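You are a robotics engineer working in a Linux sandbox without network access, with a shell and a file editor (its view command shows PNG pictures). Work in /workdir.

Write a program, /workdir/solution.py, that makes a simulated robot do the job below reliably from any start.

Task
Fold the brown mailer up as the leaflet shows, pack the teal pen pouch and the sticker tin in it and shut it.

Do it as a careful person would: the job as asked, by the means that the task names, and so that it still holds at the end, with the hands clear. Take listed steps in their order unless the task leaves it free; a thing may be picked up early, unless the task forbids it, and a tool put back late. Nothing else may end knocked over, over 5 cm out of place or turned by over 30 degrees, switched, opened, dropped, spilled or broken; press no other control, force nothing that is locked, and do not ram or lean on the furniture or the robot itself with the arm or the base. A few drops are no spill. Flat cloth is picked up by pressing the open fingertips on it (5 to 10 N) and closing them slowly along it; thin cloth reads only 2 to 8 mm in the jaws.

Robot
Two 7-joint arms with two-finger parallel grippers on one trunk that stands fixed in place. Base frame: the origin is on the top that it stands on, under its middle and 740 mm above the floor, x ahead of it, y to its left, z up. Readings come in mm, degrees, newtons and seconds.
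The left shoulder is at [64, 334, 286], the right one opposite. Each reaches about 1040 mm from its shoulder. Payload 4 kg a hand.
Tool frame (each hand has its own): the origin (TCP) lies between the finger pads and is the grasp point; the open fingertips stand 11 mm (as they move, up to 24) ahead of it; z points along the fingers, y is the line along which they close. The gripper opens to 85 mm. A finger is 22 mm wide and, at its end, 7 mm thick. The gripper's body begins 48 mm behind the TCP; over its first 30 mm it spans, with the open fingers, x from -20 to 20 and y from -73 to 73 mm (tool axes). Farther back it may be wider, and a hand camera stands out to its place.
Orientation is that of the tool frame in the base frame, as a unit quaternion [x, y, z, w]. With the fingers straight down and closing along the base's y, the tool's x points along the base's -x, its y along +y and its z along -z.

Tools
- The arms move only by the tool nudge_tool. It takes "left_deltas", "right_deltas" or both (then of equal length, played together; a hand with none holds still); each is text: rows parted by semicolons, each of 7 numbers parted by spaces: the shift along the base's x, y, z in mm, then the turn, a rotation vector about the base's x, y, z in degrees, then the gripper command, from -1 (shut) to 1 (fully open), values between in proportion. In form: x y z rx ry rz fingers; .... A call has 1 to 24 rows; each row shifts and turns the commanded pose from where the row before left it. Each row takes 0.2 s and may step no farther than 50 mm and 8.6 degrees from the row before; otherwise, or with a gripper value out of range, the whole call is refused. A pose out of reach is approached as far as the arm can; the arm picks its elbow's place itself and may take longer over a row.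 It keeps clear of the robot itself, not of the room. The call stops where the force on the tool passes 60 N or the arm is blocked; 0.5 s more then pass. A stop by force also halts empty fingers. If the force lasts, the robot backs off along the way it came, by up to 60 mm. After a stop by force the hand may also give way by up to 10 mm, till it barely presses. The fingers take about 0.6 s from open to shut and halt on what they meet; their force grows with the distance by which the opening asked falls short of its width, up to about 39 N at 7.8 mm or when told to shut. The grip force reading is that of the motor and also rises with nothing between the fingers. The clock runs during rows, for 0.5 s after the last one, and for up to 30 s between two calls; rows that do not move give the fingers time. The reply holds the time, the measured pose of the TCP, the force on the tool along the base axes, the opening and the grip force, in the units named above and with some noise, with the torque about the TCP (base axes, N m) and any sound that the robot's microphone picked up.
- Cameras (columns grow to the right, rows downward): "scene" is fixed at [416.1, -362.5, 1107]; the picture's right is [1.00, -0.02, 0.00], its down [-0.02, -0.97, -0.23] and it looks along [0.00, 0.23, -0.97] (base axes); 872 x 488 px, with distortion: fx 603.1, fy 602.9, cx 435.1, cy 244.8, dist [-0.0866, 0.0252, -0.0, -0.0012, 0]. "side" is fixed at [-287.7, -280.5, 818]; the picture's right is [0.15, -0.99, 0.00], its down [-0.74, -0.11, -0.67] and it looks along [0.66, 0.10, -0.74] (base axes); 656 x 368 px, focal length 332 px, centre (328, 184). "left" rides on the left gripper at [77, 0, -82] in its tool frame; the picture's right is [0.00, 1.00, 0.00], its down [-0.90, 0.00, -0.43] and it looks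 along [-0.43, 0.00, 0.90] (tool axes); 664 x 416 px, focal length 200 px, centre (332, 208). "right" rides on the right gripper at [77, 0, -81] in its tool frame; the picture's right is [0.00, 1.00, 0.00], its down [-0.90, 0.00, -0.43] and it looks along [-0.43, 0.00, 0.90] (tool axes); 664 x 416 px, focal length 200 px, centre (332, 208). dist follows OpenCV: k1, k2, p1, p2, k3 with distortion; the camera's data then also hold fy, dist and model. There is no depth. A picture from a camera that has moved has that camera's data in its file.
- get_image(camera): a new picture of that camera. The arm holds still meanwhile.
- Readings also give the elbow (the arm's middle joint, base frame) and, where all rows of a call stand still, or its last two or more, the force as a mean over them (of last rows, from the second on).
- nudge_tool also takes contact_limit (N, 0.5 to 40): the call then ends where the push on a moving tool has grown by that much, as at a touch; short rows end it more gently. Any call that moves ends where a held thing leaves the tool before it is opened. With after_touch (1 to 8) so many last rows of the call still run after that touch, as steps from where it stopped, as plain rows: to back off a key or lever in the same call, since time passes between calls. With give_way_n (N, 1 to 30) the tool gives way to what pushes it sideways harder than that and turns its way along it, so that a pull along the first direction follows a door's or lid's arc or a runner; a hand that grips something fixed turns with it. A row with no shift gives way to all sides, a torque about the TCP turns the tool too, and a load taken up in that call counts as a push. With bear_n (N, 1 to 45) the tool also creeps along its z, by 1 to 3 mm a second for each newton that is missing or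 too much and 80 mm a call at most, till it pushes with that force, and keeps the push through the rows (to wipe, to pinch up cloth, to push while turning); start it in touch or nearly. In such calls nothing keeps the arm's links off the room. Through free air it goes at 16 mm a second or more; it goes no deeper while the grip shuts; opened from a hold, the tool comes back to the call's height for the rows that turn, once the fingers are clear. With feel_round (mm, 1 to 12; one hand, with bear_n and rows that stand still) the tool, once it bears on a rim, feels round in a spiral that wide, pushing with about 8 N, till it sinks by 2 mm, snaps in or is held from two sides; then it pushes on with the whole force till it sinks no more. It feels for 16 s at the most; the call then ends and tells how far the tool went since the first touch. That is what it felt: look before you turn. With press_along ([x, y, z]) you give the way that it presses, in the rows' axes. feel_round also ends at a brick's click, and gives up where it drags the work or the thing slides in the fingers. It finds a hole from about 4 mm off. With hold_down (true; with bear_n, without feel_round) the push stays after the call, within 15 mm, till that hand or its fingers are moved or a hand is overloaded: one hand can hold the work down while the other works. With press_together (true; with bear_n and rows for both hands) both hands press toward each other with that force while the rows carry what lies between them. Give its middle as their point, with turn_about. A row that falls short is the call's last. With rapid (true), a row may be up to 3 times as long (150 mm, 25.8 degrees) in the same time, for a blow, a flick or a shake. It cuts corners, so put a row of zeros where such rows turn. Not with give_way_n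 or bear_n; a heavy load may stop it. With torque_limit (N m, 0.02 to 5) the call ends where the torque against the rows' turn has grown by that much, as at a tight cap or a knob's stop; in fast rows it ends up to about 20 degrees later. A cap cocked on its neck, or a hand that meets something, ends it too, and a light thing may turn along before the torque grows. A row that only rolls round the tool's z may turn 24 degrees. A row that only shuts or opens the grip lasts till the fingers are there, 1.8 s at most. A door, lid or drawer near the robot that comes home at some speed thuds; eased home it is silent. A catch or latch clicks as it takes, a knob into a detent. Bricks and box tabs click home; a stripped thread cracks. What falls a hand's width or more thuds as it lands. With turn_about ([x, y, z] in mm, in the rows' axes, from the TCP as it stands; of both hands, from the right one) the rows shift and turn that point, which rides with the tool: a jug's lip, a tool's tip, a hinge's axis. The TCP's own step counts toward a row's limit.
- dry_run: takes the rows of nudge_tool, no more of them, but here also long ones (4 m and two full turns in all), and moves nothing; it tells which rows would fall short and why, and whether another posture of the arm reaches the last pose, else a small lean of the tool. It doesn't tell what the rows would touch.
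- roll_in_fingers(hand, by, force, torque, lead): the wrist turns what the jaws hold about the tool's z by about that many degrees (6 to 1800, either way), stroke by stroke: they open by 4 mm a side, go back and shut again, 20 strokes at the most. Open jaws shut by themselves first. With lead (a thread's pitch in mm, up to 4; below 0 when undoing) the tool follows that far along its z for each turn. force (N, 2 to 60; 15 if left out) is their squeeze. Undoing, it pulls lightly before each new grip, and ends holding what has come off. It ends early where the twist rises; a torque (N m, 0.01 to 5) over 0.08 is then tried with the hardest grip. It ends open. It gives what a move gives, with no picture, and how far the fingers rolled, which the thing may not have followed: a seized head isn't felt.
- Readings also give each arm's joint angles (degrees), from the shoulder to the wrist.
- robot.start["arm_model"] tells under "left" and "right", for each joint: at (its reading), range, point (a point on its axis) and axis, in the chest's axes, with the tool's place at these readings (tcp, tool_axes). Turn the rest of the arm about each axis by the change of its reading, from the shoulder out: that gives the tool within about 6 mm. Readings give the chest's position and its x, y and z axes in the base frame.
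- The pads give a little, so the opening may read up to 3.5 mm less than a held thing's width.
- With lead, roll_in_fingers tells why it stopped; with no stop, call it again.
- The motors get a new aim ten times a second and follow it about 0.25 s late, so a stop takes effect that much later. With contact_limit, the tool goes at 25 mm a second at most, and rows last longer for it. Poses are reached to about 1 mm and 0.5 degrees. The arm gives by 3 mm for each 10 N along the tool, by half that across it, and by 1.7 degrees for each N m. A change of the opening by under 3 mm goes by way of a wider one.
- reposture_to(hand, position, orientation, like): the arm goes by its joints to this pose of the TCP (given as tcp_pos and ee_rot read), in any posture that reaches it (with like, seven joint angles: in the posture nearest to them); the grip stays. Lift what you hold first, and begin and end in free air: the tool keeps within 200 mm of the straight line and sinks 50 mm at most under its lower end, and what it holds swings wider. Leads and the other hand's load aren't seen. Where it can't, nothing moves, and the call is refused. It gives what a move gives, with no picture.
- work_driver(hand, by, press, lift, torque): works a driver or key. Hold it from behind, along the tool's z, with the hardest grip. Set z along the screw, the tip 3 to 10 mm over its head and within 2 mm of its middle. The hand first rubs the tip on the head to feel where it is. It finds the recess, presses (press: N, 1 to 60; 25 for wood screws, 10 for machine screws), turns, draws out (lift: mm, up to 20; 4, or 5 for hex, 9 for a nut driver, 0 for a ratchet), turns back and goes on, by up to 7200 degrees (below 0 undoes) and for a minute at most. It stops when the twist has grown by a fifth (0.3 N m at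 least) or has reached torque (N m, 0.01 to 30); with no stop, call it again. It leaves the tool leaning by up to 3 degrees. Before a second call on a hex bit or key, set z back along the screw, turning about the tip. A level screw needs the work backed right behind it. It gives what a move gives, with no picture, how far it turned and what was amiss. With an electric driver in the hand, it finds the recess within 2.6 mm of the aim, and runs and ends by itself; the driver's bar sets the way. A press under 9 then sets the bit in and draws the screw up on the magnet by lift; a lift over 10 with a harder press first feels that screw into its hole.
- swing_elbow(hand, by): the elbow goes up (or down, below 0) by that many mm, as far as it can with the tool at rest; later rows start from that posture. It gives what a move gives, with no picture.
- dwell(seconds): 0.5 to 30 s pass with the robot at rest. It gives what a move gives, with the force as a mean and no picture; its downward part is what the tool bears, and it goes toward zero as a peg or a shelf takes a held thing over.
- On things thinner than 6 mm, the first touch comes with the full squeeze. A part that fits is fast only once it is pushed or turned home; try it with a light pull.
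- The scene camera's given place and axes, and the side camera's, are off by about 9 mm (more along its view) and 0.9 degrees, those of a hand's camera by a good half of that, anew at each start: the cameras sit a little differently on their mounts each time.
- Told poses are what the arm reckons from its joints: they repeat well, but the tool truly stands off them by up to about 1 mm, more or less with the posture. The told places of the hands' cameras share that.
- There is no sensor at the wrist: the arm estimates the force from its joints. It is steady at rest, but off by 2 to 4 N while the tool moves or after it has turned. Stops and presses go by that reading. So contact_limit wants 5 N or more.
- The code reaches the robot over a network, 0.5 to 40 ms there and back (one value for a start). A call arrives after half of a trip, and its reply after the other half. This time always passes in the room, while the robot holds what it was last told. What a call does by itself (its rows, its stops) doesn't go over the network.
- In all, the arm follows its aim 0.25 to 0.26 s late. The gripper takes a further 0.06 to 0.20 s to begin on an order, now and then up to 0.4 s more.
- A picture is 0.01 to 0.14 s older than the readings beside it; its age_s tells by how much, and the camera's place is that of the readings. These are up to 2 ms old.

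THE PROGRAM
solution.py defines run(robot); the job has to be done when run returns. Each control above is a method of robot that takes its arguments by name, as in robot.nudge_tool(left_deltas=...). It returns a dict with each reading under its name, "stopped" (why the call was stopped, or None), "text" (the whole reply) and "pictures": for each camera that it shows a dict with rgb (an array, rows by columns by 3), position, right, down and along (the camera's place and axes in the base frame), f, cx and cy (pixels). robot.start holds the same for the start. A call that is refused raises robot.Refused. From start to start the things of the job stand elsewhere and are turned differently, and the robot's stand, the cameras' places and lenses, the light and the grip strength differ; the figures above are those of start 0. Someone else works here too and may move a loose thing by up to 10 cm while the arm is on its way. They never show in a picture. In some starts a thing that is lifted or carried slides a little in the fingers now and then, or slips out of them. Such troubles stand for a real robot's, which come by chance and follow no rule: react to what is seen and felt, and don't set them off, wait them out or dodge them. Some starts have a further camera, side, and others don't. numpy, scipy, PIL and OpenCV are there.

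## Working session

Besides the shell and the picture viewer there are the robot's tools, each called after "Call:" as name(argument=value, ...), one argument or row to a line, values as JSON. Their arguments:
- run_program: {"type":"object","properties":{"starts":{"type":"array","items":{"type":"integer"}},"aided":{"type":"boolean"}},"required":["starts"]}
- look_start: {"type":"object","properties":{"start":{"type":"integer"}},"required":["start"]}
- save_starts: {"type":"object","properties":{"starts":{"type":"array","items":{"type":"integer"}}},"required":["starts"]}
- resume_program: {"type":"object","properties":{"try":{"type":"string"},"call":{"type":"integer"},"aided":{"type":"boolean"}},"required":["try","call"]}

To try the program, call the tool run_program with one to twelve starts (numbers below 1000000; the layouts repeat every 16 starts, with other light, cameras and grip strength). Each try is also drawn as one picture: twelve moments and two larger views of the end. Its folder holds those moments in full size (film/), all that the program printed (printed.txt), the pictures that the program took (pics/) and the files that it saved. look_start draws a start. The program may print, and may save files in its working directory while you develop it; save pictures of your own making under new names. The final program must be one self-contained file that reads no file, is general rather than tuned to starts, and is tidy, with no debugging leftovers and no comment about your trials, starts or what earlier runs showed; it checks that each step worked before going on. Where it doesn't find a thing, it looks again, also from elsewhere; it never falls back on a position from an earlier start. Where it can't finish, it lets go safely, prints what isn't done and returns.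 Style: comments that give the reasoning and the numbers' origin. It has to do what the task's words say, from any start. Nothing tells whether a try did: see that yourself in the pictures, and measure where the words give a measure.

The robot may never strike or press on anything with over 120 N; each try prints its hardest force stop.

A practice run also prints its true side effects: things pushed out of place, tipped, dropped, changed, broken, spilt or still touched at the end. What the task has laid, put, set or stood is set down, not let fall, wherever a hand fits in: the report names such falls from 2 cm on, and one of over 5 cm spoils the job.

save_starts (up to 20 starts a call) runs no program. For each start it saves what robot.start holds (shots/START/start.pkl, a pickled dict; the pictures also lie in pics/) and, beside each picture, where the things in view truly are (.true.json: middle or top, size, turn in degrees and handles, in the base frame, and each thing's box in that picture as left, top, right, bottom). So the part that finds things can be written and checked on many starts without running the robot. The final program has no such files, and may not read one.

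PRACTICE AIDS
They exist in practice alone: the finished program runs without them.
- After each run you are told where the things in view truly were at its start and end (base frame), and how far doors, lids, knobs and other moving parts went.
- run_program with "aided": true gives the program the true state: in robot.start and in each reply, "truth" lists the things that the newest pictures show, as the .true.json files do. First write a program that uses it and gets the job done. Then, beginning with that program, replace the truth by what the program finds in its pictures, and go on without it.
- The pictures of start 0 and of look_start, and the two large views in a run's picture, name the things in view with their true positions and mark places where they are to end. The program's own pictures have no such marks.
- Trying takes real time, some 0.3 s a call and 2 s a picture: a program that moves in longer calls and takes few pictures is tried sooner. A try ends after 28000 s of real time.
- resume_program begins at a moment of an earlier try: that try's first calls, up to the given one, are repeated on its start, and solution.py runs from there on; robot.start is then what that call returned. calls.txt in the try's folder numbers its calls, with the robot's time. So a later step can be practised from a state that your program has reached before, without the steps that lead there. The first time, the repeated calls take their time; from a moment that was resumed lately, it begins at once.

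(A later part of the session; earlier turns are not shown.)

```bash
cd /workdir && cat src/30_arms.py
```

```text
# ---------------------------------------------------------------------------- the arms

# Lengths between shoulder, elbow, wrist and TCP, from the robot's arm model.
UPPER_ARM, FOREARM, HAND = 421, 314, 310
SHOULDER = {side: vec(60, side * 330, 286) for side in SIDES}
PAD = 11  # half the width of a finger


def hand_balls(opening):
    """Balls (x, y, z, radius; tool frame) that cover a hand. The last one is the wrist."""
    end = tip_length(opening)
    finger = [(opening / 2 + 4, end - 10, 12), (opening / 2 + 6, end - 30, 14),
              (0.4 * opening + 18, end - 55, 20), (opening / 8 + 40, -60, 23)]
    camera_and_mounts = [(80, 0, -100, 29), (-40, 0, -104, 24), (50, 0, -170, 42)]
    body = [(0, 0, -82, 39), (0, 0, -130, 42), (0, 0, -190, 46), (0, 0, -250, 46),
            (0, 0, -HAND, 52)]
    fingers = [(0, side * y, z, radius) for side in SIDES for y, z, radius in finger]
    return np.array(fingers + camera_and_mounts + body, float)


def hand_shape(pose):
    """Centres and radii of the balls of a hand at `pose`."""
    balls = hand_balls(pose.w)
    return pose.p + balls[:, :3] @ pose.R.T, balls[:, 3]


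def upright_elbow(side, wrist):
    """The elbow when it is in the vertical plane through shoulder and wrist."""
    reach = np.clip(norm(wrist - SHOULDER[side]), 150, UPPER_ARM + FOREARM - 1)[..., None]
    along = unit(wrist - SHOULDER[side])
    up = unit(Z - along * along[..., 2:])
    ahead = (UPPER_ARM ** 2 - FOREARM ** 2 + reach ** 2) / (2 * reach)
    return SHOULDER[side] + ahead * along + np.sqrt(UPPER_ARM ** 2 - ahead ** 2) * up


class Arms:
    """Turns paths of poses into rows for nudge_tool and keeps track of the commanded poses."""

    def __init__(self, robot):
        self.robot = robot
        self.reply = robot.start
        self.aim = {side: self.pose(side) for side in SIDES}
        self.clicks = 0
        self.carrying = False

    def read(self, side, name):
        return np.array(self.reply[f"{ARM[side]}_{name}"], float)

    def pose(self, side):
        R = Rotation.from_quat(self.read(side, "ee_rot")).as_matrix()
        return Pose(self.read(side, "tcp_pos"), R, float(np.clip(self.read(side, "width"), 0, 85)))

    def balls(self, side):
        """Balls (x, y, z, radius) that cover an arm as it stands."""
        centres, radii = hand_shape(self.pose(side))
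        elbow = self.read(side, "elbow")
        return np.vstack([np.c_[centres, radii], ball_chain(centres[-1], elbow, 50),
                          ball_chain(elbow, SHOULDER[side], 58)])

    def note(self, reply):
        self.reply = reply
        self.clicks += str(reply.get("heard", "")).count("click")

    def sync(self, *sides):
        for side in sides:
            self.aim[side] = self.pose(side).jaws(self.aim[side].w)

    def wait(self, seconds):
        self.note(self.robot.dwell(seconds=seconds))

    def rows(self, paths, step, turn):
        """Cut equally long paths into rows, so that the hands pass their waypoints together."""
        rows, here = [], {side: self.aim[side] for side in paths}
        for poses in zip(*paths.values()):
            goal = dict(zip(paths, poses))
            shift = {s: goal[s].p - here[s].p for s in goal}
            twist = {s: Rotation.from_matrix(goal[s].R @ here[s].R.T).as_rotvec(degrees=True)
                     for s in goal}
            count = max(1, *(max(norm(shift[s]) / step, norm(twist[s]) / turn) for s in goal))
            rows += [{s: Pose(here[s].p + part * shift[s],
                              rot(twist[s], part * norm(twist[s])) @ here[s].R, goal[s].w)
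                      for s in goal} for part in span(0, 1, 1.001 / count)]
            here = goal
        return rows

    def send(self, rows, **options):
        """One call of nudge_tool. Returns why it ended early, if it did."""
        for side in rows[0]:
            lines = []
            for pose in (row[side] for row in rows):
                twist = Rotation.from_matrix(pose.R @ self.aim[side].R.T).as_rotvec(degrees=True)
                numbers = *(pose.p - self.aim[side].p), *twist, np.clip(pose.w / 42.5 - 1, -1, 1)
                lines.append(" ".join(f"{number:.4f}" for number in numbers))
                self.aim[side] = pose
            options[f"{ARM[side]}_deltas"] = "; ".join(lines)
        self.note(self.robot.nudge_tool(**options))
        why = self.reply["stopped"] or "".join(
            f"{key}: {value}" for key, value in self.reply.items() if "out of reach" in key)
        if why:
            self.sync(*SIDES)  # after a stop the robot aims both hands at where they are
        return why

    def move(self, paths, step=40, turn=8):
        """Follow {side: [Pose, ...]} at `step` mm and `turn` degrees a row at most."""
        rows, stops = self.rows(paths, step, turn), 0
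        while rows:
            others = {side: self.aim[side] for side in SIDES if side not in rows[0]}
            why = self.send(rows[:24])
            if not why:
                rows = rows[24:]
                continue
            last = int((re.findall(r"row (\d+)", why) or [min(24, len(rows))])[0]) - 1
            miss = max(norm(self.aim[side].p - pose.p) for side, pose in rows[last].items())
            stops += 1
            # Two stops are harmless: a row that falls just short, and "the held thing left",
            # which card also sets off when it springs from a finger that only pushed it.
            if "out of reach" in why and miss < 15 and stops < 8:
                rows[last] = {side: self.aim[side] if f"{ARM[side]} hand" in why else pose
                              for side, pose in rows[last].items()}
            elif "held thing left" not in why or self.carrying or stops >= 8:
                raise Trouble(why)
            # The other hand gets its aim back, so that it keeps pressing.
            rest = [{**others, **row} for row in rows[last:]]
            rows = self.rows({side: [row[side] for row in rest] for side in SIDES}, 49, 8.5)

    def raise_elbow(self, side):
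        """Near its joints' limits an arm swings its elbow out sideways, where walls may be."""
        sag = upright_elbow(side, self.pose(side).drawn(HAND).p)[2] - self.read(side, "elbow")[2]
        if sag > 30:
            self.note(self.robot.swing_elbow(hand=ARM[side], by=float(sag)))

    def reposture(self, side, pose):
        """Go by the joints to the elbow-up posture, with the last joint in mid range."""
        heading = atan2(*(pose.p - SHOULDER[side])[1::-1])
        first_axis = self.robot.start["arm_model"][ARM[side]]["axis"][0]
        self.note(self.robot.reposture_to(
            hand=ARM[side], position=pose.p.tolist(),
            orientation=Rotation.from_matrix(pose.R).as_quat().tolist(),
            like=[float(heading * first_axis[2]), 10, 0, 80, 0, 90, 0]))
        self.sync(side)
```

```bash
cd /workdir && cat src/60_stages.py
```

```text
# ---------------------------------------------------------------------------- the stages
#
# A crease keeps about half of the angle that it was folded to, and some 12 degrees more if it
# is held there for half a minute.
# `s` is the side of the hand that leads; most stages can be done mirrored.

SET_TIME = 30


def outward(s):
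    """The camera on the arm's own side, where it is out of the other hand's way."""
    return 90 * s - 90


def lookout(s):
    """From here a hand camera sees the open box."""
    return tip(s * 140, -10, 130, lean=5)


def side_creases(s):
    return [(name, s) for name in ("outer", "top", "inner", "front ear", "back ear")]


def lift_flap(job, s, finger, length, ramp, angle, curl=0):
    """Lift a flat flap to `angle`. finger(out, z, ramp) is a pose counted from the flap's
    crease; a flap with more creases in it shortens by `curl` on the way.

    The side of the shut fingers pushes 6 mm into the flap's edge (10 N) and takes it up by
    friction, leaning back to make a ramp. While card and fingertip both start on the table, that
    hold is precarious. So a first pass only breaks the crease; it leaves the edge some 12 mm up,
    and the second pass gets well under it."""
    low = -5 if job.overhangs(finger(length, 0)) else -1  # beyond the table's edge, card droops

    def sweep(last, under):
        job.move({s: [finger(length + 7, 12), finger(length + 7, low + 0.5)]})
        job.move({s: [finger(length - 6, low)]}, step=3)
        angles = span(0, last, 4)
        radii = length - 6 - (curl + under) * np.minimum(angles / 30, 1)
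        job.move({s: [finger(r * cos(a), low + r * sin(a), min(ramp, 1.7 * a))
                      for a, r in zip(angles, radii)]})

    sweep(min(angle, 42), 0)
    job.move({s: [finger(length + 7, length / 2 + 10)]}, step=10)
    job.measure()
    sweep(angle, 5)


def fold_front_wall(job, s):
    def finger(out, z, ramp=0):
        return tip(s * 26, -WALL_V - out, z, lean=ramp, point=(-PAD, 0))  # beside the notch

    holder = tip(s * 26, 36, 3, cam=outward(-s), lean=-5)  # in line, so the blank doesn't spin
    job.reach({s: finger(WALL + 7, 90), -s: holder.raised(90)})
    job.press(-s, holder, 12)
    lift_flap(job, s, finger, WALL, ramp=25, angle=60)
    job.move({s: [finger(11, 45, 25)]
              + [finger(50 * cos(a), HALF_CARD + 50 * sin(a), 25) for a in span(78, 153, 8)]}, step=8)
    job.wait(SET_TIME)
    job.move({s: [finger(-7, 55, 25), finger(33, 70, 25)]}, step=15)
    job.move({s: [finger(WALL + 7, 100)], -s: [holder.raised(100)]})
    job.expect({"front": 88, ("front ear", 1): -7, ("front ear", -1): -7})


def fold_back_ear(job, s):
    """Fold a back ear right over while its wall still lies flat; it springs back upright."""
    def finger(out, z, ramp=0):
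        return tip(s * (EAR_U + out), 82, z, cam=outward(s), lean=8, tilt=s * ramp, point=(-PAD, 0))

    holder = tip(-s * 70, 80, 4, cam=outward(-s), lean=10)
    job.reach({s: finger(58, 90), -s: holder.raised(90)})
    job.press(-s, holder, 10)
    lift_flap(job, s, finger, EAR_END - EAR_U, ramp=8, angle=60)
    job.move({s: [finger(*spot) for spot in ((0, 40), (-16, 38), (-34, 31), (-51, 22), (-56, 12.5))]},
             step=10)
    job.move({s: [finger(-56, 90)]})
    job.move({s: [finger(30, 100).jaws(85)], -s: [holder.raised(90)]})
    job.expect({("back ear", s): 86})


def fold_front_ears(job, _):
    """Pinch both front ears and turn them in together; their torques cancel."""
    def grip(s, angle):
        return tip(s * (EAR_U + 38 * cos(angle)), 38 * sin(angle) - WALL_V, 35,
                   cam=atan2(-sin(angle), -s * cos(angle)))

    start = {s: job.folds["front ear", s] for s in SIDES}
    job.reach({s: grip(s, start[s]).jaws(60).raised(75) for s in SIDES})
    job.pinch({s: grip(s, start[s]) for s in SIDES}, 60)
    job.move({s: [grip(s, a) for a in np.linspace(start[s], 150, 22)] for s in SIDES})
    job.wait(SET_TIME)
    job.move({s: [grip(s, a) for a in span(150, 90, 7.5)] for s in SIDES})
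    job.let_go(SIDES)
    job.expect({("front ear", s): 89 for s in SIDES})


def raise_back_wall(job, s):
    """Raise the back wall by its ears, hand over hand since a wrist can only lean so far.
    It would spring back, so hand s holds it until the other side has locked it."""
    def grip(side, angle, lean, height, depth):
        return tip(side * EAR_U, WALL_V + height * cos(angle) - depth * sin(angle),
                   HALF_CARD + height * sin(angle) + depth * cos(angle), lean=lean)

    job.reach({side: grip(side, 0, 0, 28, 22).jaws(50).raised(100) for side in SIDES})
    for side, angle, spot in ((s, 0, (28, 22)), (-s, 30, (22, 25)), (s, 60, (24, 27))):
        job.move({side: [grip(side, angle, 0, *spot).jaws(45).raised(60)]})
        job.pinch({side: grip(side, angle, 0, *spot)}, 45)
        if angle:
            job.let_go([-side])
        job.move({-side: [tip(-side * 115, -15, 115, w=45)]})
        job.move({side: [grip(side, angle + lean, lean, *spot) for lean in span(0, 30, 5)]})
        job.expect({"back": angle + 30, "floor": 0})
    job.move({s: [grip(s, 90, 30, *spot).raised(-5)]})  # 15 N keep the floor down
    roll_side(job, -s)
    job.let_go([s])


def fold_other_side(job, s):
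    holder = tip(-s * EAR_U, -5, 30, lean=8)
    job.reach({s: lookout(s), -s: holder.jaws(40).raised(70)})
    job.pinch({-s: holder}, 40)
    job.move({-s: [holder.raised(-4)]})
    roll_side(job, s)
    job.let_go([-s])


def side_states(s):
    """How a side flap can be: half rolled, lying, sprung out again after rolling, or rolled."""
    return [dict(zip(side_creases(s), angles))
            for angles in ((46, 50, 19), (0, 0, 10), (50, 50, 60), (90, 80, 100))]


def bend_side(job, s):
    """Bend a side flap over the ears with shut fingers; an open fingertip would fold under it."""
    def finger(out, z, ramp=0):
        lean = np.clip(z / 8, 0, 10)  # upright on the table, clear of the lid higher up
        return tip(s * (SIDE_U + out), 7 - lean, z, cam=outward(s), lean=lean, tilt=s * ramp,
                   point=(-PAD, 0))

    job.reach({s: finger(139, 100)})
    lift_flap(job, s, finger, SIDE_END - SIDE_U, ramp=15, angle=30, curl=12)
    job.move({s: [finger(*spot) for spot in ((72, 78, 22), (40, 97, 28), (0, 102, 25),
                                             (-28, 90, 18), (-44, 66, 8), (-48, 42, 0))]}, step=10)
    job.move({s: [finger(-48, 135), finger(70, 140).jaws(85)]}, step=25)
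    job.measure(guesses=side_states(s))


def lock_side(job, s):
    """Take a bent side flap down inside the box and drive its tabs into the floor's slots."""
    def fork(u, z, w, tilt=0):
        """Open fingers, the inner one's tip at u, z."""
        return tip(s * u, -5, z, lean=8, tilt=s * tilt, w=w, point=(0, s * w / 2))

    # The outer finger stands the wall up while the inner one sweeps the flap over and down.
    job.move({s: [fork(170, 140, 58, 15), fork(170, 66, 58, 20)]})
    job.move({s: [fork(120, 76, 58, 35), fork(56, 72, 58, 35)]}, step=10)
    job.listen()
    job.move({s: [fork(55, 50, 52, 15), fork(53, 32, 48)]}, step=5.5, turn=3)
    # The outer finger stays at the wall while the inner one draws the flap's foot up to it.
    job.move({s: [fork(u, max(12, 80 - 0.9 * u), 101 - u) for u in span(54, 90, 4)]
              + [fork(90, 12, 10).jaws(0)]})
    job.move({s: [fork(90, 12, 10).jaws(8)]})
    job.move({s: [fork(77, 12, 36)]})
    job.move({s: [fork(77, 78, 36)]})
    job.press(s, tip(s * 93, -5, 66, lean=8), 14)  # the tabs snap in at a good 20 N
    job.move({s: [tip(s * 93, -5, 140, lean=8)]})
    if job.listen() >= 2:
        job.expect(dict.fromkeys(side_creases(s), 90))
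        job.locked.add(s)
    else:
        job.measure(guesses=side_states(s))


def roll_side(job, s):
    for _ in range(6):
        (bend_side if job.folds["outer", s] < 25 else lock_side)(job, s)
        if s in job.locked:
            return
    raise Trouble("the side's tabs do not click home")


def pack_pouch(job, _):
    """The hand opens 4 mm short of the floor: any deeper, its knuckles wedge between the walls."""
    job.reach({side: lookout(side) for side in SIDES})
    job.pack(POUCH, 2 * HALF_CARD + 4.5, (90, -90))


def pack_tin(job, _):
    """The tin goes on the pouch, which leaves the way free for the wings and the tuck flap."""
    job.reach({side: lookout(side) for side in SIDES})
    job.pack(TIN, 2 * HALF_CARD + POUCH.height, (0,))


def on_lid(slope, along, inside):
    """v and z of a point `along` the lid from its hinge and `inside` of its plane, when the lid
    has come down by `slope` from upright."""
    return 60 - along * sin(slope) - inside * cos(slope), 64.4 + along * cos(slope) - inside * sin(slope)


def lid_slope(folds):
    return folds["back"] + folds["lid"] - 90


def crease_tuck(job, s):
    def grip(slope, angle):
        return tip(s * 35, *on_lid(slope, LID + 24 * cos(angle), 24 * sin(angle)), cam=outward(s),
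                   lean=slope + angle)

    holder = tip(-s * EAR_U, -20, 30, lean=15)
    job.reach({s: grip(-4, 0).jaws(70).drawn(66), -s: holder.jaws(40).raised(65)})
    job.pinch({-s: holder}, 40)
    job.move({-s: [holder.raised(-4)]})
    job.pinch({s: grip(-4, 0)}, 70)
    # The lid is tipped back meanwhile, which saves the wrist 17 degrees of lean.
    job.move({s: [grip(-4 - 0.2 * a, a) for a in span(0, 85, 5)]
              + [grip(13 - 0.4 * a, a) for a in span(85, 45, 5)]})
    job.let_go([s])
    job.let_go([-s])
    job.expect({"tuck": 39})


def fold_wings(job, s):
    """Turn both wings in and lower the lid by them until they are inside the box. Then one
    hand takes over and holds the lid low until it stays half shut and traps the wings."""
    def grip(side, angle, slope):
        out = vec(side * cos(angle), -sin(angle), 0)
        R = rot(X, slope) @ tool_axes(-cos(10) * Z - sin(10) * out, out)
        spot = vec(side * (WING_U + 36 * cos(angle)), *on_lid(slope, 72, 36 * sin(angle)))
        return Pose(spot, R, 0).drawn(tip_length(0))

    def finger(slope, above=HALF_CARD):
        return tip(s * 30, *on_lid(slope, 75, -above), cam=outward(s), lean=8, point=(0, -s * 7))

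    job.reach({side: grip(side, 10, -2).jaws(70).drawn(60) for side in SIDES})
    job.pinch({side: grip(side, 10, -2) for side in SIDES}, 70)
    job.move({side: [grip(side, a, -2) for a in span(10, 98, 5)]
              + [grip(side, min(98, 103 - slope / 4), slope) for slope in span(-2, 48, 5)]
              for side in SIDES})
    job.let_go([s], 38)
    job.move({s: [tip(s * 150, -70, 190, lean=20), tip(s * 120, 10, 190, cam=outward(s), lean=8),
                  tip(s * 30, 5, 190, cam=outward(s), lean=8), finger(48, 12)]})
    job.move({s: [finger(49)]}, step=3)
    job.let_go([-s], 38)
    job.move({-s: [tip(-s * 130, -140, 130, lean=40)]})
    job.move({s: [finger(slope) for slope in span(49, 72, 4)]}, step=3)
    job.wait(SET_TIME)
    job.move({s: [finger(slope) for slope in span(72, 36, 6)] + [finger(36).raised(50)]})
    job.expect({"lid": 59, "back": 86, "tuck": 30, ("wing", 1): 88, ("wing", -1): 88})


def shut_lid(job, s):
    """One finger curls the tuck flap in behind the front wall, then the other one of the same
    hand presses the lid down. The second hand stands behind the box as a stop."""
    def curl(slope, angle, radius, lean, w):
        spot = on_lid(slope, LID + radius * cos(angle - 2), radius * sin(angle - 2))
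        return tip(s * 10, *spot, cam=outward(s), lean=lean, w=w, point=(0, s * w / 2))

    def push(slope, lean, w):
        return tip(s * 10, *on_lid(slope, 78, -HALF_CARD), cam=outward(s), lean=lean, w=w,
                   point=(0, -s * w / 2))

    def stop(v, z):
        return tip(-s * 15, v, z, cam=90, w=80)

    slope = lid_slope(job.folds) - 3
    job.reach({s: curl(slope - 12, 20, 42, 25, 50), -s: stop(85, 170)})
    job.move({-s: [stop(85, 40)]})
    job.move({-s: [stop(73.5, 40)]}, step=4)
    job.move({s: [curl(slope, a, 42, 25, 50) for a in span(23, 70, 5)]
              + [curl(slope, 70 + a, 42 - a / 4, 25, 50 - a / 5) for a in span(0, 45, 5)]})
    job.move({s: [curl(slope + k * (67 - slope), 115, 30, 25 + 15 * k, 41) for k in span(0, 1, 0.2)]})
    job.move({s: [push(69 + k, 40 - 5 * k, 44 + 3 * k) for k in range(8)]})
    job.move({s: [push(83, 5, 65), push(91, 5, 65)]}, step=3)
    job.move({s: [push(91, 5, 65).raised(60)], -s: [stop(90, 40)]})
    job.move({-s: [stop(90, 130)]})
    job.expect({"lid": 93, "tuck": 86})
    job.reach({side: lookout(side) for side in SIDES})


def stands(least):
    """The check that a stage's creases have kept at least this angle."""
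    return lambda job, stage: all(job.folds[name] >= least for name in stage.creases)


# `sides` are the hands that may lead; `creases` are measured afresh after the stage.
Stage = namedtuple("Stage", "name work sides creases done")
STAGES = [
    Stage("fold the front wall", fold_front_wall, SIDES, ("front",), stands(80)),
    *(Stage(f"fold the {ARM[s]} back ear", fold_back_ear, (s,), (("back ear", s),), stands(70))
      for s in SIDES),
    Stage("fold the front ears", fold_front_ears, (1,), (("front ear", 1), ("front ear", -1)), stands(70)),
    Stage("raise the back wall", raise_back_wall, SIDES, (), lambda job, _: job.locked),
    *(Stage(f"fold the {ARM[s]} side", fold_other_side, (s,), (), lambda job, stage: stage.sides[0] in job.locked)
      for s in SIDES),
    Stage("pack the pen pouch", pack_pouch, (1,), (), lambda job, _: POUCH in job.packed),
    Stage("pack the sticker tin", pack_tin, (1,), (), lambda job, _: TIN in job.packed),
    Stage("crease the tuck flap", crease_tuck, SIDES, ("tuck",), stands(25)),
    Stage("fold the wings in", fold_wings, SIDES, ("lid",), stands(48)),
    Stage("shut the lid", shut_lid, SIDES, ("lid",), lambda job, _: lid_slope(job.folds) > 80),
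]
```

```bash
cd /workdir && cat src/50_plan.py src/70_job.py
```

```text
# ---------------------------------------------------------------------------- planning

def squeeze(margin, wanted):
    """The cost of a small margin: nothing at `wanted` or more, 1 when none is left."""
    return np.maximum(1 - margin / wanted, 0) ** 3


def least_gap(centres, radii, balls):
    """The least distance from the balls (..., n) to the balls (x, y, z, radius)."""
    gaps = norm(centres[..., None, :] - balls[:, :3]) - balls[:, 3]
    return (gaps.min(-1) - radii).min(-1)


def thinned(points):
    """The outermost point in each cell of a coarse grid."""
    points = points[np.argsort(-norm(points[:, :2]))]
    cells = np.c_[points[:, :2] // 25, np.digitize(points[:, 2], (4, 40))]
    return points[np.unique(cells, axis=0, return_index=True)[1]]


def arm_line(side, centres):
    """Points along the links of an arm whose hand has these ball centres."""
    wrist = centres[..., -1, :]
    elbow = upright_elbow(side, wrist)
    return np.concatenate([centres[..., -5:-1, :], np.linspace(wrist, elbow, 5, axis=-2),
                           np.linspace(elbow, SHOULDER[side], 6, axis=-2)], -2)


def crossing(poses, places):
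    """The cost of the two arms coming near each other, with their hands at {side: pose}."""
    left, right = (arm_line(side, placed(hand_shape(poses[side])[0], places)) for side in SIDES)
    distance = norm(left[:, :, None] - right[:, None])
    distance[:, :5, :5] = np.inf  # the hands' own gap doesn't depend on the place
    return squeeze(distance.min((1, 2)) - 105, 30)


def arm_balls(side, pose):
    """Balls that cover an arm with its hand at `pose` and its elbow up."""
    centres, radii = hand_shape(pose)
    links = arm_line(side, centres)[4:]
    return np.vstack([np.c_[centres, radii], np.c_[links, np.full(len(links), 55)]])


class Room:
    """What stays put: the table, the walls, the leaflet and the robot's trunk."""

    def __init__(self, views):
        self.edges = find_table(views)
        self.leaflet, _ = find_leaflet(views, self.on_table)

    def on_table(self, points):
        """How far inside the table's edges points are."""
        return np.min([limit - points[..., :2] @ outward for outward, limit, _ in self.edges], 0)

    def wall_gap(self, points):
        return np.min([limit + (0 if wall else 1000) - points[..., :2] @ outward
                       for outward, limit, wall in self.edges], 0)

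    def gap(self, points):
        """How far points are from anything that stays put, the table top apart."""
        near = local(points, self.leaflet)
        stand = norm(np.maximum(abs(near - LEAFLET_HALF * Z) - LEAFLET_HALF, 0))
        face = (LEAFLET_FRONT + LEAFLET_SLOPE * near[..., 2] - near[..., 1]) * 0.89
        z = points[..., 2]
        # The trunk's foot hovers: flat card slides under it.
        trunk = norm(points[..., :2]) - np.select([z < 4, z < 200], [-1000, 47], 25)
        columns = [norm(points[..., :2] - SHOULDER[side][:2]) - 47 for side in SIDES]
        return np.min([self.wall_gap(points), np.maximum(stand, face) - 5, trunk, *columns], 0)

    def strain(self, side, centres, radii):
        """How near an arm is to its limits or to the room (see `squeeze`), for hands given by
        their balls (..., n). The joints' limits are those of the arm model: the elbow keeps
        the wrist 243 from the shoulder, the wrist bends by 117 and rolls by 175. A straight
        wrist is avoided too, since the elbow swings out wide there."""
        wrist = centres[..., -1, :]
        fingers = unit(centres[..., -2, :] - wrist)
        camera = unit(centres[..., 8, :] - centres[..., 9, :])
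        forearm = unit(wrist - upright_elbow(side, wrist))
        along = (forearm * fingers).sum(-1)
        bend = atan2(norm(np.cross(forearm, fingers)), along)
        outward = forearm - along[..., None] * fingers
        roll = atan2(norm(np.cross(outward, camera)), (outward * camera).sum(-1))
        reach = norm(wrist - SHOULDER[side])
        links = np.linspace(SHOULDER[side][:2], wrist[..., :2], 10)  # as seen from above
        return (squeeze(reach - 245, 60) + squeeze(730 - reach, 50) + squeeze(117 - bend, 10)
                + squeeze(bend, 20) + squeeze(170 - roll, 30) + squeeze(norm(links).min(0) - 80, 30)
                + squeeze(norm(links - SHOULDER[-side][:2]).min(0) - 130, 120)
                + squeeze((self.gap(centres) - radii).min(-1), 30))

    def strain_at(self, side, pose, places):
        """`strain` for a pose in the frame of a thing, for each of the thing's places."""
        centres, radii = hand_shape(pose)
        return self.strain(side, placed(centres, places), radii)

    def misfit(self, card, places):
        """The cost of places for the box: `card` must be clear of the room, and the middle
        line of the floor, on which the hands press, well on the table."""
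        middle = placed([(-90, 0, 0), (90, 0, 0)], places)
        return (squeeze(self.gap(placed(card, places)).min(-1), 20)
                + squeeze(self.on_table(middle).min(-1) - 20, 40))

    def slide_path(self, card, start, goal):
        """Places, about 12 mm apart, along which the box can slide from start to goal: straight,
        or by way of the best of many places in between."""
        scale = vec(1, 1, 3)  # a degree moves the blank's rim by about 3 mm
        goal = np.r_[goal[:2], start[2] + wrap(goal[2] - start[2])]
        offsets = np.arange(-160, 161, 40)
        vias = (start + goal) / 2 + grid(offsets, offsets, np.arange(-60, 61, 15))
        parts = np.linspace(0, 1, 11)[1:, None, None]
        ways = np.concatenate([start + parts * (vias - start), vias + parts * (goal - vias)])
        cost = (squeeze(self.gap(placed(card, ways)).min(-1), 15)
                + squeeze(self.on_table(placed([card.mean(0)], ways))[..., 0] - 20, 30)).sum(0)
        via = vias[np.argmin(cost + (norm((vias - start) * scale) + norm((goal - vias) * scale)) / 200)]
        return np.array([start] + [a + part * (b - a) for a, b in ((start, via), (via, goal))
                                   for part in span(0, 1, 12 / (norm((b - a) * scale) + 1))])

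    def route(self, side, start, goal, others, load=None):
        """Poses that take a hand through free air from start to goal, clear of the balls `others`.
        Ways over several heights and with several detours are compared. A `load` (balls in
        the tool frame) is also kept low and over the table, in case it slips."""
        def swing(z):
            return rot(np.cross(-Z, z), atan2(norm(z[:2]), -z[2]))

        def yaw(pose):
            """Counted so that the camera never turns past its own shoulder, the last joint's stop."""
            heading = atan2(*(pose.drawn(HAND).p - SHOULDER[side])[1::-1])
            return heading + wrap(atan2(*(pose.R[:, 0] @ swing(pose.R[:, 2]))[1::-1]) - heading)

        first, last = yaw(start), yaw(goal)
        turning = abs(last - first) + 60 * norm(goal.R[:, 2] - start.R[:, 2])
        parts = span(0, 1, 1 / max(6, turning / 7.5, norm(goal.p - start.p) / 36))
        turns = [swing((1 - k) * start.R[:, 2] + k * goal.R[:, 2]) @ rot(Z, first + k * (last - first))
                 @ tool_axes(-Z, X) for k in parts]
        opening = start.w if load is not None else min(start.w, goal.w)

        def way(height, detour):
            a, b = (pose.raised(max(0, height - pose.p[2])) for pose in (start, goal))
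            rise, fall = a.p[2] - start.p[2], b.p[2] - goal.p[2]
            return ([start.raised(z) for z in span(0, rise, 36) if rise]
                    + [Pose(a.p + k * (b.p - a.p) + aside, R, opening)
                       for k, aside, R in zip(parts, detour, turns)]
                    + [goal.raised(z) for z in span(fall, 0, 36)])

        def length(poses):
            return norm(np.diff([pose.p for pose in [start] + poses], axis=0)).sum() / 400

        # Detours are bulges to six sides, and the swing around the arm's own column.
        detours = [np.outer(sin(180 * parts), far * vec(cos(a), sin(a), 0))
                   for far, a in [(0, 0), *grid((70, 170), range(0, 360, 60))]]
        a, b = (complex(*(pose.p - SHOULDER[side])[:2]) for pose in (start, goal))
        for wider in (1, 1.3):
            arc = a ** (1 - parts) * b ** parts * wider ** sin(180 * parts) - (a + parts * (b - a))
            detours.append(np.c_[arc.real, arc.imag, 0 * parts])
        best = np.inf, None
        for poses in sorted((way(height, detour) for height in (0, 90, 130, 180, 240, 300, 360)
                             for detour in detours), key=length):
            if length(poses) >= best[0]:
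                break
            centres, radii = map(np.array, zip(*map(hand_shape, poses)))
            cost = self.strain(side, centres, radii) + 3 * squeeze(least_gap(centres, radii, others), 15)
            cost += squeeze(least_gap(arm_line(side, centres)[:, 5:], 45, others), 15)
            if load is not None:
                carried = np.array([pose.p + load[:, :3] @ pose.R.T for pose in poses])
                cost += squeeze(least_gap(carried, load[:, 3], others) + 10, 15)
                cost += squeeze((self.gap(carried) - load[:, 3]).min(1), 20)
                cost += np.minimum(squeeze(self.on_table(carried).min(1) - 20, 40), 1)
            best = min(best, (length(poses) + cost.sum(), poses), key=lambda found: found[0])
        return best[1]


class Rehearsal:
    """Stands in for the Job while a stage is run dry, and notes the room that it takes."""

    def __init__(self, stage, side, folds):
        self.folds, self.locked = dict(folds), set()
        self.hands, self.poses, self.pairs = {}, [], []
        self.card = thinned(box_edges(folds))
        stage.work(self, side)

    def move(self, paths, **_):
        for side, poses in paths.items():
            self.hands[side] = poses[-1]
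            for pose in poses[::-1]:
                if not any(s == side and norm(hand_shape(pose)[0] - hand_shape(known)[0]).max() < 25
                           for s, known in self.poses):
                    self.poses.append((side, pose))

    def reach(self, poses, *_):
        self.move({side: [pose] for side, pose in poses.items()})
        self.wait()

    pinch = reach

    def press(self, side, pose, _):
        self.move({side: [pose]})

    def let_go(self, sides, distance=70):
        self.move({side: [self.hands[side].drawn(distance)] for side in sides})

    def wait(self, *_):
        self.pairs.append(dict(self.hands))

    pack = wait

    def listen(self):
        return 2

    def overhangs(self, _):
        return False

    def measure(self, guesses=({},)):
        self.expect(guesses[0])

    def expect(self, folds):
        before = dict(self.folds)
        for part in (0.1, 0.5, 1):
            self.folds.update({name: before[name] + part * (folds[name] - before[name]) for name in folds})
            self.card = thinned(np.vstack([self.card, box_edges(self.folds)]))

    def cost(self, room, places):
        """The stage's cost for each place of the box; facing the robot squarely is preferred."""
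        if len(places) > 500:  # in parts, to save memory
            return np.concatenate([self.cost(room, part) for part in np.array_split(places, 2)])
        cost = room.misfit(self.card, places) + (wrap(places[:, 2] - 90) / 150) ** 2
        fit = cost < 3
        cost[fit] += np.max([room.strain_at(side, pose, places[fit]) for side, pose in self.poses]
                            + [crossing(pair, places[fit]) for pair in self.pairs], 0)
        return np.where(fit, cost, 1000)

    def footprint(self):
        """Balls for all that comes low enough to touch a thing lying on the table."""
        hands = [np.column_stack(hand_shape(pose)) for _, pose in self.poses]
        balls = np.vstack([np.c_[self.card, np.zeros(len(self.card))], *hands])
        return balls[balls[:, 2] - balls[:, 3] < 40]


# ---------------------------------------------------------------------------- the job

# Places where the box may be worked: in reach of both arms, with its lid towards the robot.
PLACES = grid(np.arange(180, 561, 12), np.arange(-300, 301, 20), np.arange(40, 141, 10))
SLIDE_COST = 0.25  # what moving the box counts against a strained arm (see `squeeze`)
TRIES = 4
OVERVIEWS = [{side: tip(x, side * y, 390, cam=0, w=85) for side in SIDES} for x, y in ((380, 260), (420, 90))]


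def apart(a, b):
    """How far two places are from each other; a degree moves a box's corner by about 2 mm."""
    return norm((a - b)[..., :2]) + 2 * abs(wrap((a - b)[..., 2]))


def box_holds(folds):
    """Ways to take hold of the box to slide it, each {side: (pose before, pose holding)}."""
    if folds["front"] > 70:
        grips = [tip(u, -WALL_V, 35, cam=cam, tilt=tilt)
                 for u in (-30, 30) for cam in (0, 180) for tilt in (-20, 0, 20)]
        return [{side: (grip.jaws(34), grip)} for side in SIDES for grip in grips]

    def clamp(spot, out, facing, lean):
        """Shut fingers that press 2.5 mm (5 N) into the edge at `spot`, leaning along it."""
        R = rot(out, lean) @ tool_axes(-Z, facing * out)
        return tuple(Pose(spot + (PAD + gap) * out + abs(lean) / 15 * Z, R, 0).drawn(tip_length(0))
                     for gap in (7, -2.5))

    # The flat blank offers nothing to pinch, so two hands clamp it between opposite edges.
    edges = [(vec(u, v, 0), vec(-u, v, 0)) for u, v in ((EAR_END, -80), (EAR_END, 80), (SIDE_END, 0))]
    edges += [(vec(s * u, back, 0), vec(s * u, front, 0))
              for s in SIDES for u, back, front in ((45, 286, -RIM_V), (195, 52.7, -52.7))]
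    return [{side: clamp(a, unit(a - b), facing_a, lean_a), -side: clamp(b, unit(b - a), facing_b, lean_b)}
            for a, b in edges for side in SIDES
            for facing_a, facing_b, lean_a, lean_b in grid(SIDES, SIDES, (-20, 0, 20), (-20, 0, 20))
            if norm(a - b) > 200 or facing_a == facing_b == 1]  # no camera fits between near hands


def grasps(thing, shifts, leans):
    """Grasps across a thing, in its own frame. The fingers cover its upper half."""
    return [tip(0, shift, thing.height / 2 + 2 * abs(sin(lean)), lean=lean, w=thing.width)
            for shift, lean in grid(shifts, leans)]


class Job:
    """Knows where everything is and lends the stages its hands and eyes."""

    def __init__(self, robot):
        self.robot, self.arms = robot, Arms(robot)
        self.mounts, self.colours = Mounts(), {}
        self.room = self.place = None
        self.folds, self.locked = dict(FLAT), set()
        self.things, self.packed = {}, {}
        self.todo = list(STAGES)
        self.rehearsals, self.costs = {}, {}

    # ------------------------------------------------------------------------ looking

    def robot_balls(self):
        return np.vstack([TRUNK, *map(self.arms.balls, SIDES)])

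    def views_of(self, pictures, robot_balls):
        views = [View(camera, pictures[camera], robot_balls, self.colours.get(camera))
                 for camera in CAMERAS]
< truncated lines 300-358 >
...lls)

    def travel(self, side, goal, held=None, grasp=None):
        """Take a hand through free air to a pose in the base frame."""
        self.arms.sync(side)
        load = None
        if held:
            load = np.c_[(held.balls()[:, :3] - grasp.p) @ grasp.R, held.balls()[:, 3]]
        others = np.vstack([self.clutter(held), self.arms.balls(-side)])
        self.arms.move({side: self.room.route(side, self.arms.aim[side], goal, others, load)})
        self.arms.raise_elbow(side)

    def make_way(self, side, poses, wanted):
        """Move an arm aside unless it is `wanted` clear of the other one at all these poses."""
        needed = np.vstack([arm_balls(-side, pose) for pose in poses])

        def gap(balls):
            return least_gap(balls[:, :3], balls[:, 3], needed)

        def cost(pose):
            return (self.room.strain(side, *hand_shape(pose)) + 3 * squeeze(gap(arm_balls(side, pose)), 60)
                    + norm(hand_shape(pose)[0] - hand_shape(self.arms.aim[side])[0]).max() / 1000)

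        if gap(self.arms.balls(side)) < wanted:
            spots = [tip(*SHOULDER[side][:2] + far * vec(cos(a), sin(a)), 260, cam=a, w=40)
                     for far, a in grid((320, 420), np.arange(-120, 121, 15))]
            self.travel(side, min(spots, key=cost))

    def go(self, goals):
        """Take one or both hands to poses in the base frame, the one whose goal is free first."""
        def gap(side):
            balls = arm_balls(side, goals[side])
            return least_gap(balls[:, :3], balls[:, 3], self.arms.balls(-side))

        first, *second = sorted(goals, key=gap, reverse=True)
        if second:
            self.make_way(-first, [goals[first]], 5)
        for side in (first, *second):
            self.travel(side, goals[side])

    # ------------------------------------------------------------------------ for the stages

    def reach(self, poses):
        """Go to poses near the box and look again, since it may have been moved meanwhile."""
        before = self.place
        self.go({side: pose.at(before) for side, pose in poses.items()})
        self.measure()
        if apart(self.place, before) > 20:
            raise Trouble("the box is not where it was")

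    def move(self, paths, step=40, turn=8):
        self.arms.move({side: [pose.at(self.place) for pose in poses] for side, poses in paths.items()},
                       step, turn)

    def press(self, side, pose, depth):
        """Come down on `pose` and aim `depth` below it; the arm presses with about 3 N a mm."""
        height = max(12, self.arms.aim[side].p[2] - pose.p[2])
        self.move({side: [pose.raised(height), pose.raised(12)]})
        self.move({side: [pose.raised(-depth)]}, step=4)

    def pinch(self, poses, opening):
        self.move({side: [pose.jaws(opening)] for side, pose in poses.items()})
        self.move({side: [pose.jaws(0)] for side, pose in poses.items()})
        if not all(1.2 < self.arms.read(side, "width") < 13 for side in poses):
            raise Trouble("the fingers missed the card")

    def let_go(self, sides, distance=70):
        self.arms.sync(*sides)
        opened = {side: self.arms.aim[side].jaws(min(85, self.arms.pose(side).w + 24)) for side in sides}
        self.arms.move({side: [pose] for side, pose in opened.items()})
        self.arms.move({side: [pose.drawn(distance)] for side, pose in opened.items()})

    def wait(self, seconds):
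        self.arms.wait(seconds)

    def listen(self):
        """The number of clicks heard since the last time."""
        clicks, self.arms.clicks = self.arms.clicks, 0
        return clicks

    def overhangs(self, pose):
        return self.room.on_table(pose.at(self.place).p) < -30

    def expect(self, folds):
        self.folds.update(folds)

    # ------------------------------------------------------------------------ pouch and tin

    def best_transfer(self, thing, options, targets, base, penalty=0):
        """The cost, hand, grasp and target of the easiest way to take a thing to a target."""
        sources = self.things[thing] + grid([0], [0], np.arange(0, 360, thing.symmetry))
        clutter = self.clutter(thing)
        clutter = clutter[clutter[:, 2] > 5]
        found = []
        for grasp in options:
            centres, radii = hand_shape(grasp.jaws(thing.width + 20))
            crowding = squeeze(least_gap(placed(centres, sources), radii, clutter), 15) if len(clutter) else 0
            awkward = (1 + grasp.R[2, 2]) + abs(grasp.p[1]) / 200
            for side in SIDES:
                across = max(0, -side * sources[0, 1]) / 1500
                take = self.room.strain(side, placed(centres, sources), radii) + crowding + across
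                put = self.room.strain_at(side, grasp.raised(base), targets) + penalty
                found.append((take.min() + put.min() + awkward, side, grasp, sources[take.argmin()],
                              targets[put.argmin()]))
        return min(found, key=lambda option: option[0])

    def transfer(self, thing, side, grasp, source, target, base):
        """Pick a thing up and set it down at `target`, on the table or `base` high in the box."""
        over_source = grasp.jaws(thing.width + 20).raised(70)
        over_target = grasp.raised(85 if base else 15)
        self.make_way(-side, [over_source.at(source + k * (target - source)) for k in np.linspace(0, 1, 5)]
                      + [grasp.at(source), grasp.at(target)], 25)
        self.travel(side, over_source.at(source))
        seen = self.find(thing)
        seen[2] -= thing.symmetry * round((seen[2] - source[2]) / thing.symmetry)
        if apart(seen, source) > 25:
            raise Trouble(f"the {thing.name} is not where it was")
        self.arms.move({side: [over_source.at(seen), over_source.raised(-70).at(seen)]}, step=20)
        self.arms.move({side: [grasp.jaws(0).at(seen)]})
        self.arms.move({side: [grasp.jaws(0).raised(15).at(seen)]}, step=8)
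        self.check_held(thing, side)
        # Over the box the hand keeps to the front, away from the lid, until it is nearly in.
        aside = vec(*25 * rot(Z, self.place[2])[:2, 1], 0) * (base > 0)
        self.travel(side, over_target.jaws(0).at(target - aside), thing, grasp)
        self.check_held(thing, side)
        self.look()
        down = [grasp.raised(66).at(target - 0.6 * aside), grasp.raised(40).at(target)] if base else []
        self.arms.move({side: [pose.jaws(0) for pose in down + [grasp.raised(base - 0.5).at(target)]]}, step=8)
        self.check_held(thing, side)
        released = grasp.jaws(thing.width + 5)
        self.arms.move({side: [released.raised(base).at(target)]})
        self.arms.move({side: [released.raised(base + 30).at(target), released.raised(70).at(target),
                               released.raised(90).at(target - aside)]}, step=15)
        self.things[thing] = target

    def check_held(self, thing, side):
        if abs(self.arms.read(side, "width") - thing.width) > 7:
            raise Trouble(f"the {thing.name} is not in the fingers")

    def best_parking(self, thing, keep_clear):
        """Like `best_transfer`, to a handy spot on the table that is clear of these balls."""
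        spots = grid(np.arange(150, 700, 35), np.arange(-750, 751, 35), np.arange(0, 360, 30))
        spots = spots[self.room.on_table(spots) > 50]
        spots = spots[norm((spots - self.things[thing])[:, :2]) < 450]
        others = np.vstack([keep_clear, self.clutter(thing)])
        centres, radius = placed(thing.balls()[:, :3], spots), thing.width / 2
        gap = np.min([(norm(centres[..., :2] - ball[:2]) - ball[3]).min(-1) for ball in others], 0)
        handy = np.min([self.room.strain_at(side, tip(0, 0, 8, cam=cam, w=70), spots)
                        for side in SIDES for cam in (90, -90)], 0)
        penalty = (3 * squeeze(gap - radius - 10, 30) + squeeze(self.room.gap(centres).min(-1) - radius, 40)
                   + squeeze(self.room.on_table(centres).min(-1) - radius, 40) + 2 * handy
                   + norm((spots - self.things[thing])[:, :2]) / 1000)
        best = np.argsort(penalty)[:600]
        room = (thing.length - thing.width) * 0.42
        return self.best_transfer(thing, grasps(thing, np.unique([-room, 0, room]), range(-45, 31, 15)),
                                  spots[best], 0, penalty[best])

    def pack(self, thing, base, turns):
        """Set a thing down in the middle of the box; by way of a handier spot if need be."""
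        targets = np.array([(*placed([2 * Y], self.place)[0, :2], self.place[2] + turn) for turn in turns])
        options = grasps(thing, [0], thing.leans)
        cost, *how = self.best_transfer(thing, options, targets, base)
        if cost > 0.7:
            self.transfer(thing, *self.best_parking(thing, np.zeros((0, 4)))[1:], 0)
            cost, *how = self.best_transfer(thing, options, targets, base)
        self.transfer(thing, *how, base)
        self.packed[thing] = self.things.pop(thing)

    # ------------------------------------------------------------------------ the box's place

    def rehearse(self):
        folds = FLAT
        for stage in STAGES:
            for side in stage.sides:
                rehearsal = self.rehearsals[stage, side] = Rehearsal(stage, side, folds)
                self.costs[stage, side] = rehearsal.cost(self.room, PLACES)
            folds = rehearsal.folds

    def plan(self):
        """The leading hand and the place for each stage still to do, with the least strain and
        the least sliding in all. The box's present place is the last candidate."""
        costs = [np.array([np.r_[self.costs[stage, side],
                                 self.rehearsals[stage, side].cost(self.room, self.place[None])]
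                           for side in stage.sides]) for stage in self.todo]
        # Only places that are among the best for some run of stages are worth comparing.
        sums = np.cumsum([0 * costs[0][0]] + [cost.min(0) for cost in costs], 0)
        worthy = np.unique([np.r_[np.argsort(sums[last] - sums[first])[:30], len(PLACES)]
                            for last in range(len(sums)) for first in range(last)])
        places = np.vstack([PLACES, self.place])[worthy]
        distance = apart(places[:, None], places)
        choices, ahead = [], 0
        for stage, cost in zip(self.todo[::-1], costs[::-1]):
            slide = 1e6 if stage is STAGES[-1] else SLIDE_COST  # a half shut box offers no hold
            total = slide * (distance > 0) + distance / 2000 + cost[:, worthy].min(0) + ahead
            choices.insert(0, total.argmin(1))
            ahead = total.min(1)
        plan, here = [], -1
        for stage, cost, choice in zip(self.todo, costs, choices):
            here = choice[here]
            plan.append((stage, stage.sides[cost[:, worthy[here]].argmin()], places[here]))
        return plan

    def slide(self, goal):
        """Slide the box to a place, taking a new hold whenever the last one runs out of room."""
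        for _ in range(6):
            if apart(self.place, goal) < 8:
                return
            path = self.room.slide_path(thinned(box_edges(self.folds)), self.place, goal)

            def extent(hold):
                cost = sum(self.room.strain_at(side, poses[1], path) for side, poses in hold.items())
                if len(hold) == 2:
                    cost += crossing({side: poses[1] for side, poses in hold.items()}, path)
                cost = np.maximum.accumulate(cost)
                worth = np.arange(len(path)) / len(path) - cost + 0.3 * (np.arange(len(path)) == len(path) - 1)
                worth[0] = -np.inf
                return worth.max(), worth.argmax()

            hold = max(box_holds(self.folds), key=extent)
            path = path[:extent(hold)[1] + 1]
            self.make_way_for(hold, path)
            self.reach({side: before.raised(70) for side, (before, _) in hold.items()})
            self.move({side: [before.raised(70), before.raised(10), before] for side, (before, _) in hold.items()})
            self.move({side: [holding] for side, (_, holding) in hold.items()}, step=3)
            self.arms.move({side: [holding.at(place) for place in path[1:]] for side, (_, holding) in hold.items()})
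            self.place = path[-1]
            self.move({side: [before] for side, (before, _) in hold.items()}, step=5)
            self.move({side: [before.raised(90)] for side, (before, _) in hold.items()})
            self.measure()
        raise Trouble("the box does not slide to its place")

    def make_way_for(self, hold, path):
        if len(hold) == 1:
            (side, poses), = hold.items()
            self.make_way(-side, [poses[0].at(place) for place in path[::-3]] + [poses[0].at(path[0])], 25)

    def prepare(self):
        """Clear the room that the work will take and slide the box to the next stage's place.
        Returns the hand that leads in that stage."""
        plan = self.plan()
        _, side, goal = plan[0]
        card = thinned(box_edges(self.folds))
        swept = [np.c_[placed(card, place), np.full(len(card), 30)]
                 for place in self.room.slide_path(card, self.place, goal)[1::3] if apart(self.place, goal) >= 8]
        for stage, lead, place in plan:
            balls = self.rehearsals[stage, lead].footprint()
            swept.append(np.c_[placed(balls[:, :3], place), balls[:, 3]])
        swept = np.unique(np.round(np.vstack(swept) / (8, 8, 1000, 8)) * 8, axis=0)
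        for thing, place in list(self.things.items()):
            if least_gap(placed(thing.balls()[:, :3], place), thing.width / 2, swept) < 8:
                self.transfer(thing, *self.best_parking(thing, swept)[1:], 0)
        self.slide(goal)
        return side

    def recover(self, stage):
        """Let go, step back and see what state the box is in."""
        self.let_go(SIDES)
        self.go(OVERVIEWS[0])
        guesses = [{}]
        if stage.work is raise_back_wall and not self.locked:
            guesses = [{"floor": angle, "back": angle} for angle in (0, 20, 42)]
        self.measure(stage.creases, guesses, 160)

    def work(self):
        self.survey()
        self.rehearse()
        while self.todo:
            stage = self.todo[0]
            for _ in range(TRIES):
                if stage.done(self, stage):
                    break
                try:
                    stage.work(self, self.prepare())
                    self.measure(stage.creases)
                except Trouble as trouble:
                    print(f"{stage.name}: {trouble}")
                    self.recover(stage)
            if not stage.done(self, stage):
                raise Trouble(f"could not {stage.name}")
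            self.todo.pop(0)


def run(robot):
    job = Job(robot)
    try:
        job.work()
    except (Trouble, robot.Refused) as trouble:
        print(f"Stopped: {trouble}. Not done: {', '.join(stage.name for stage in job.todo)}.")
```

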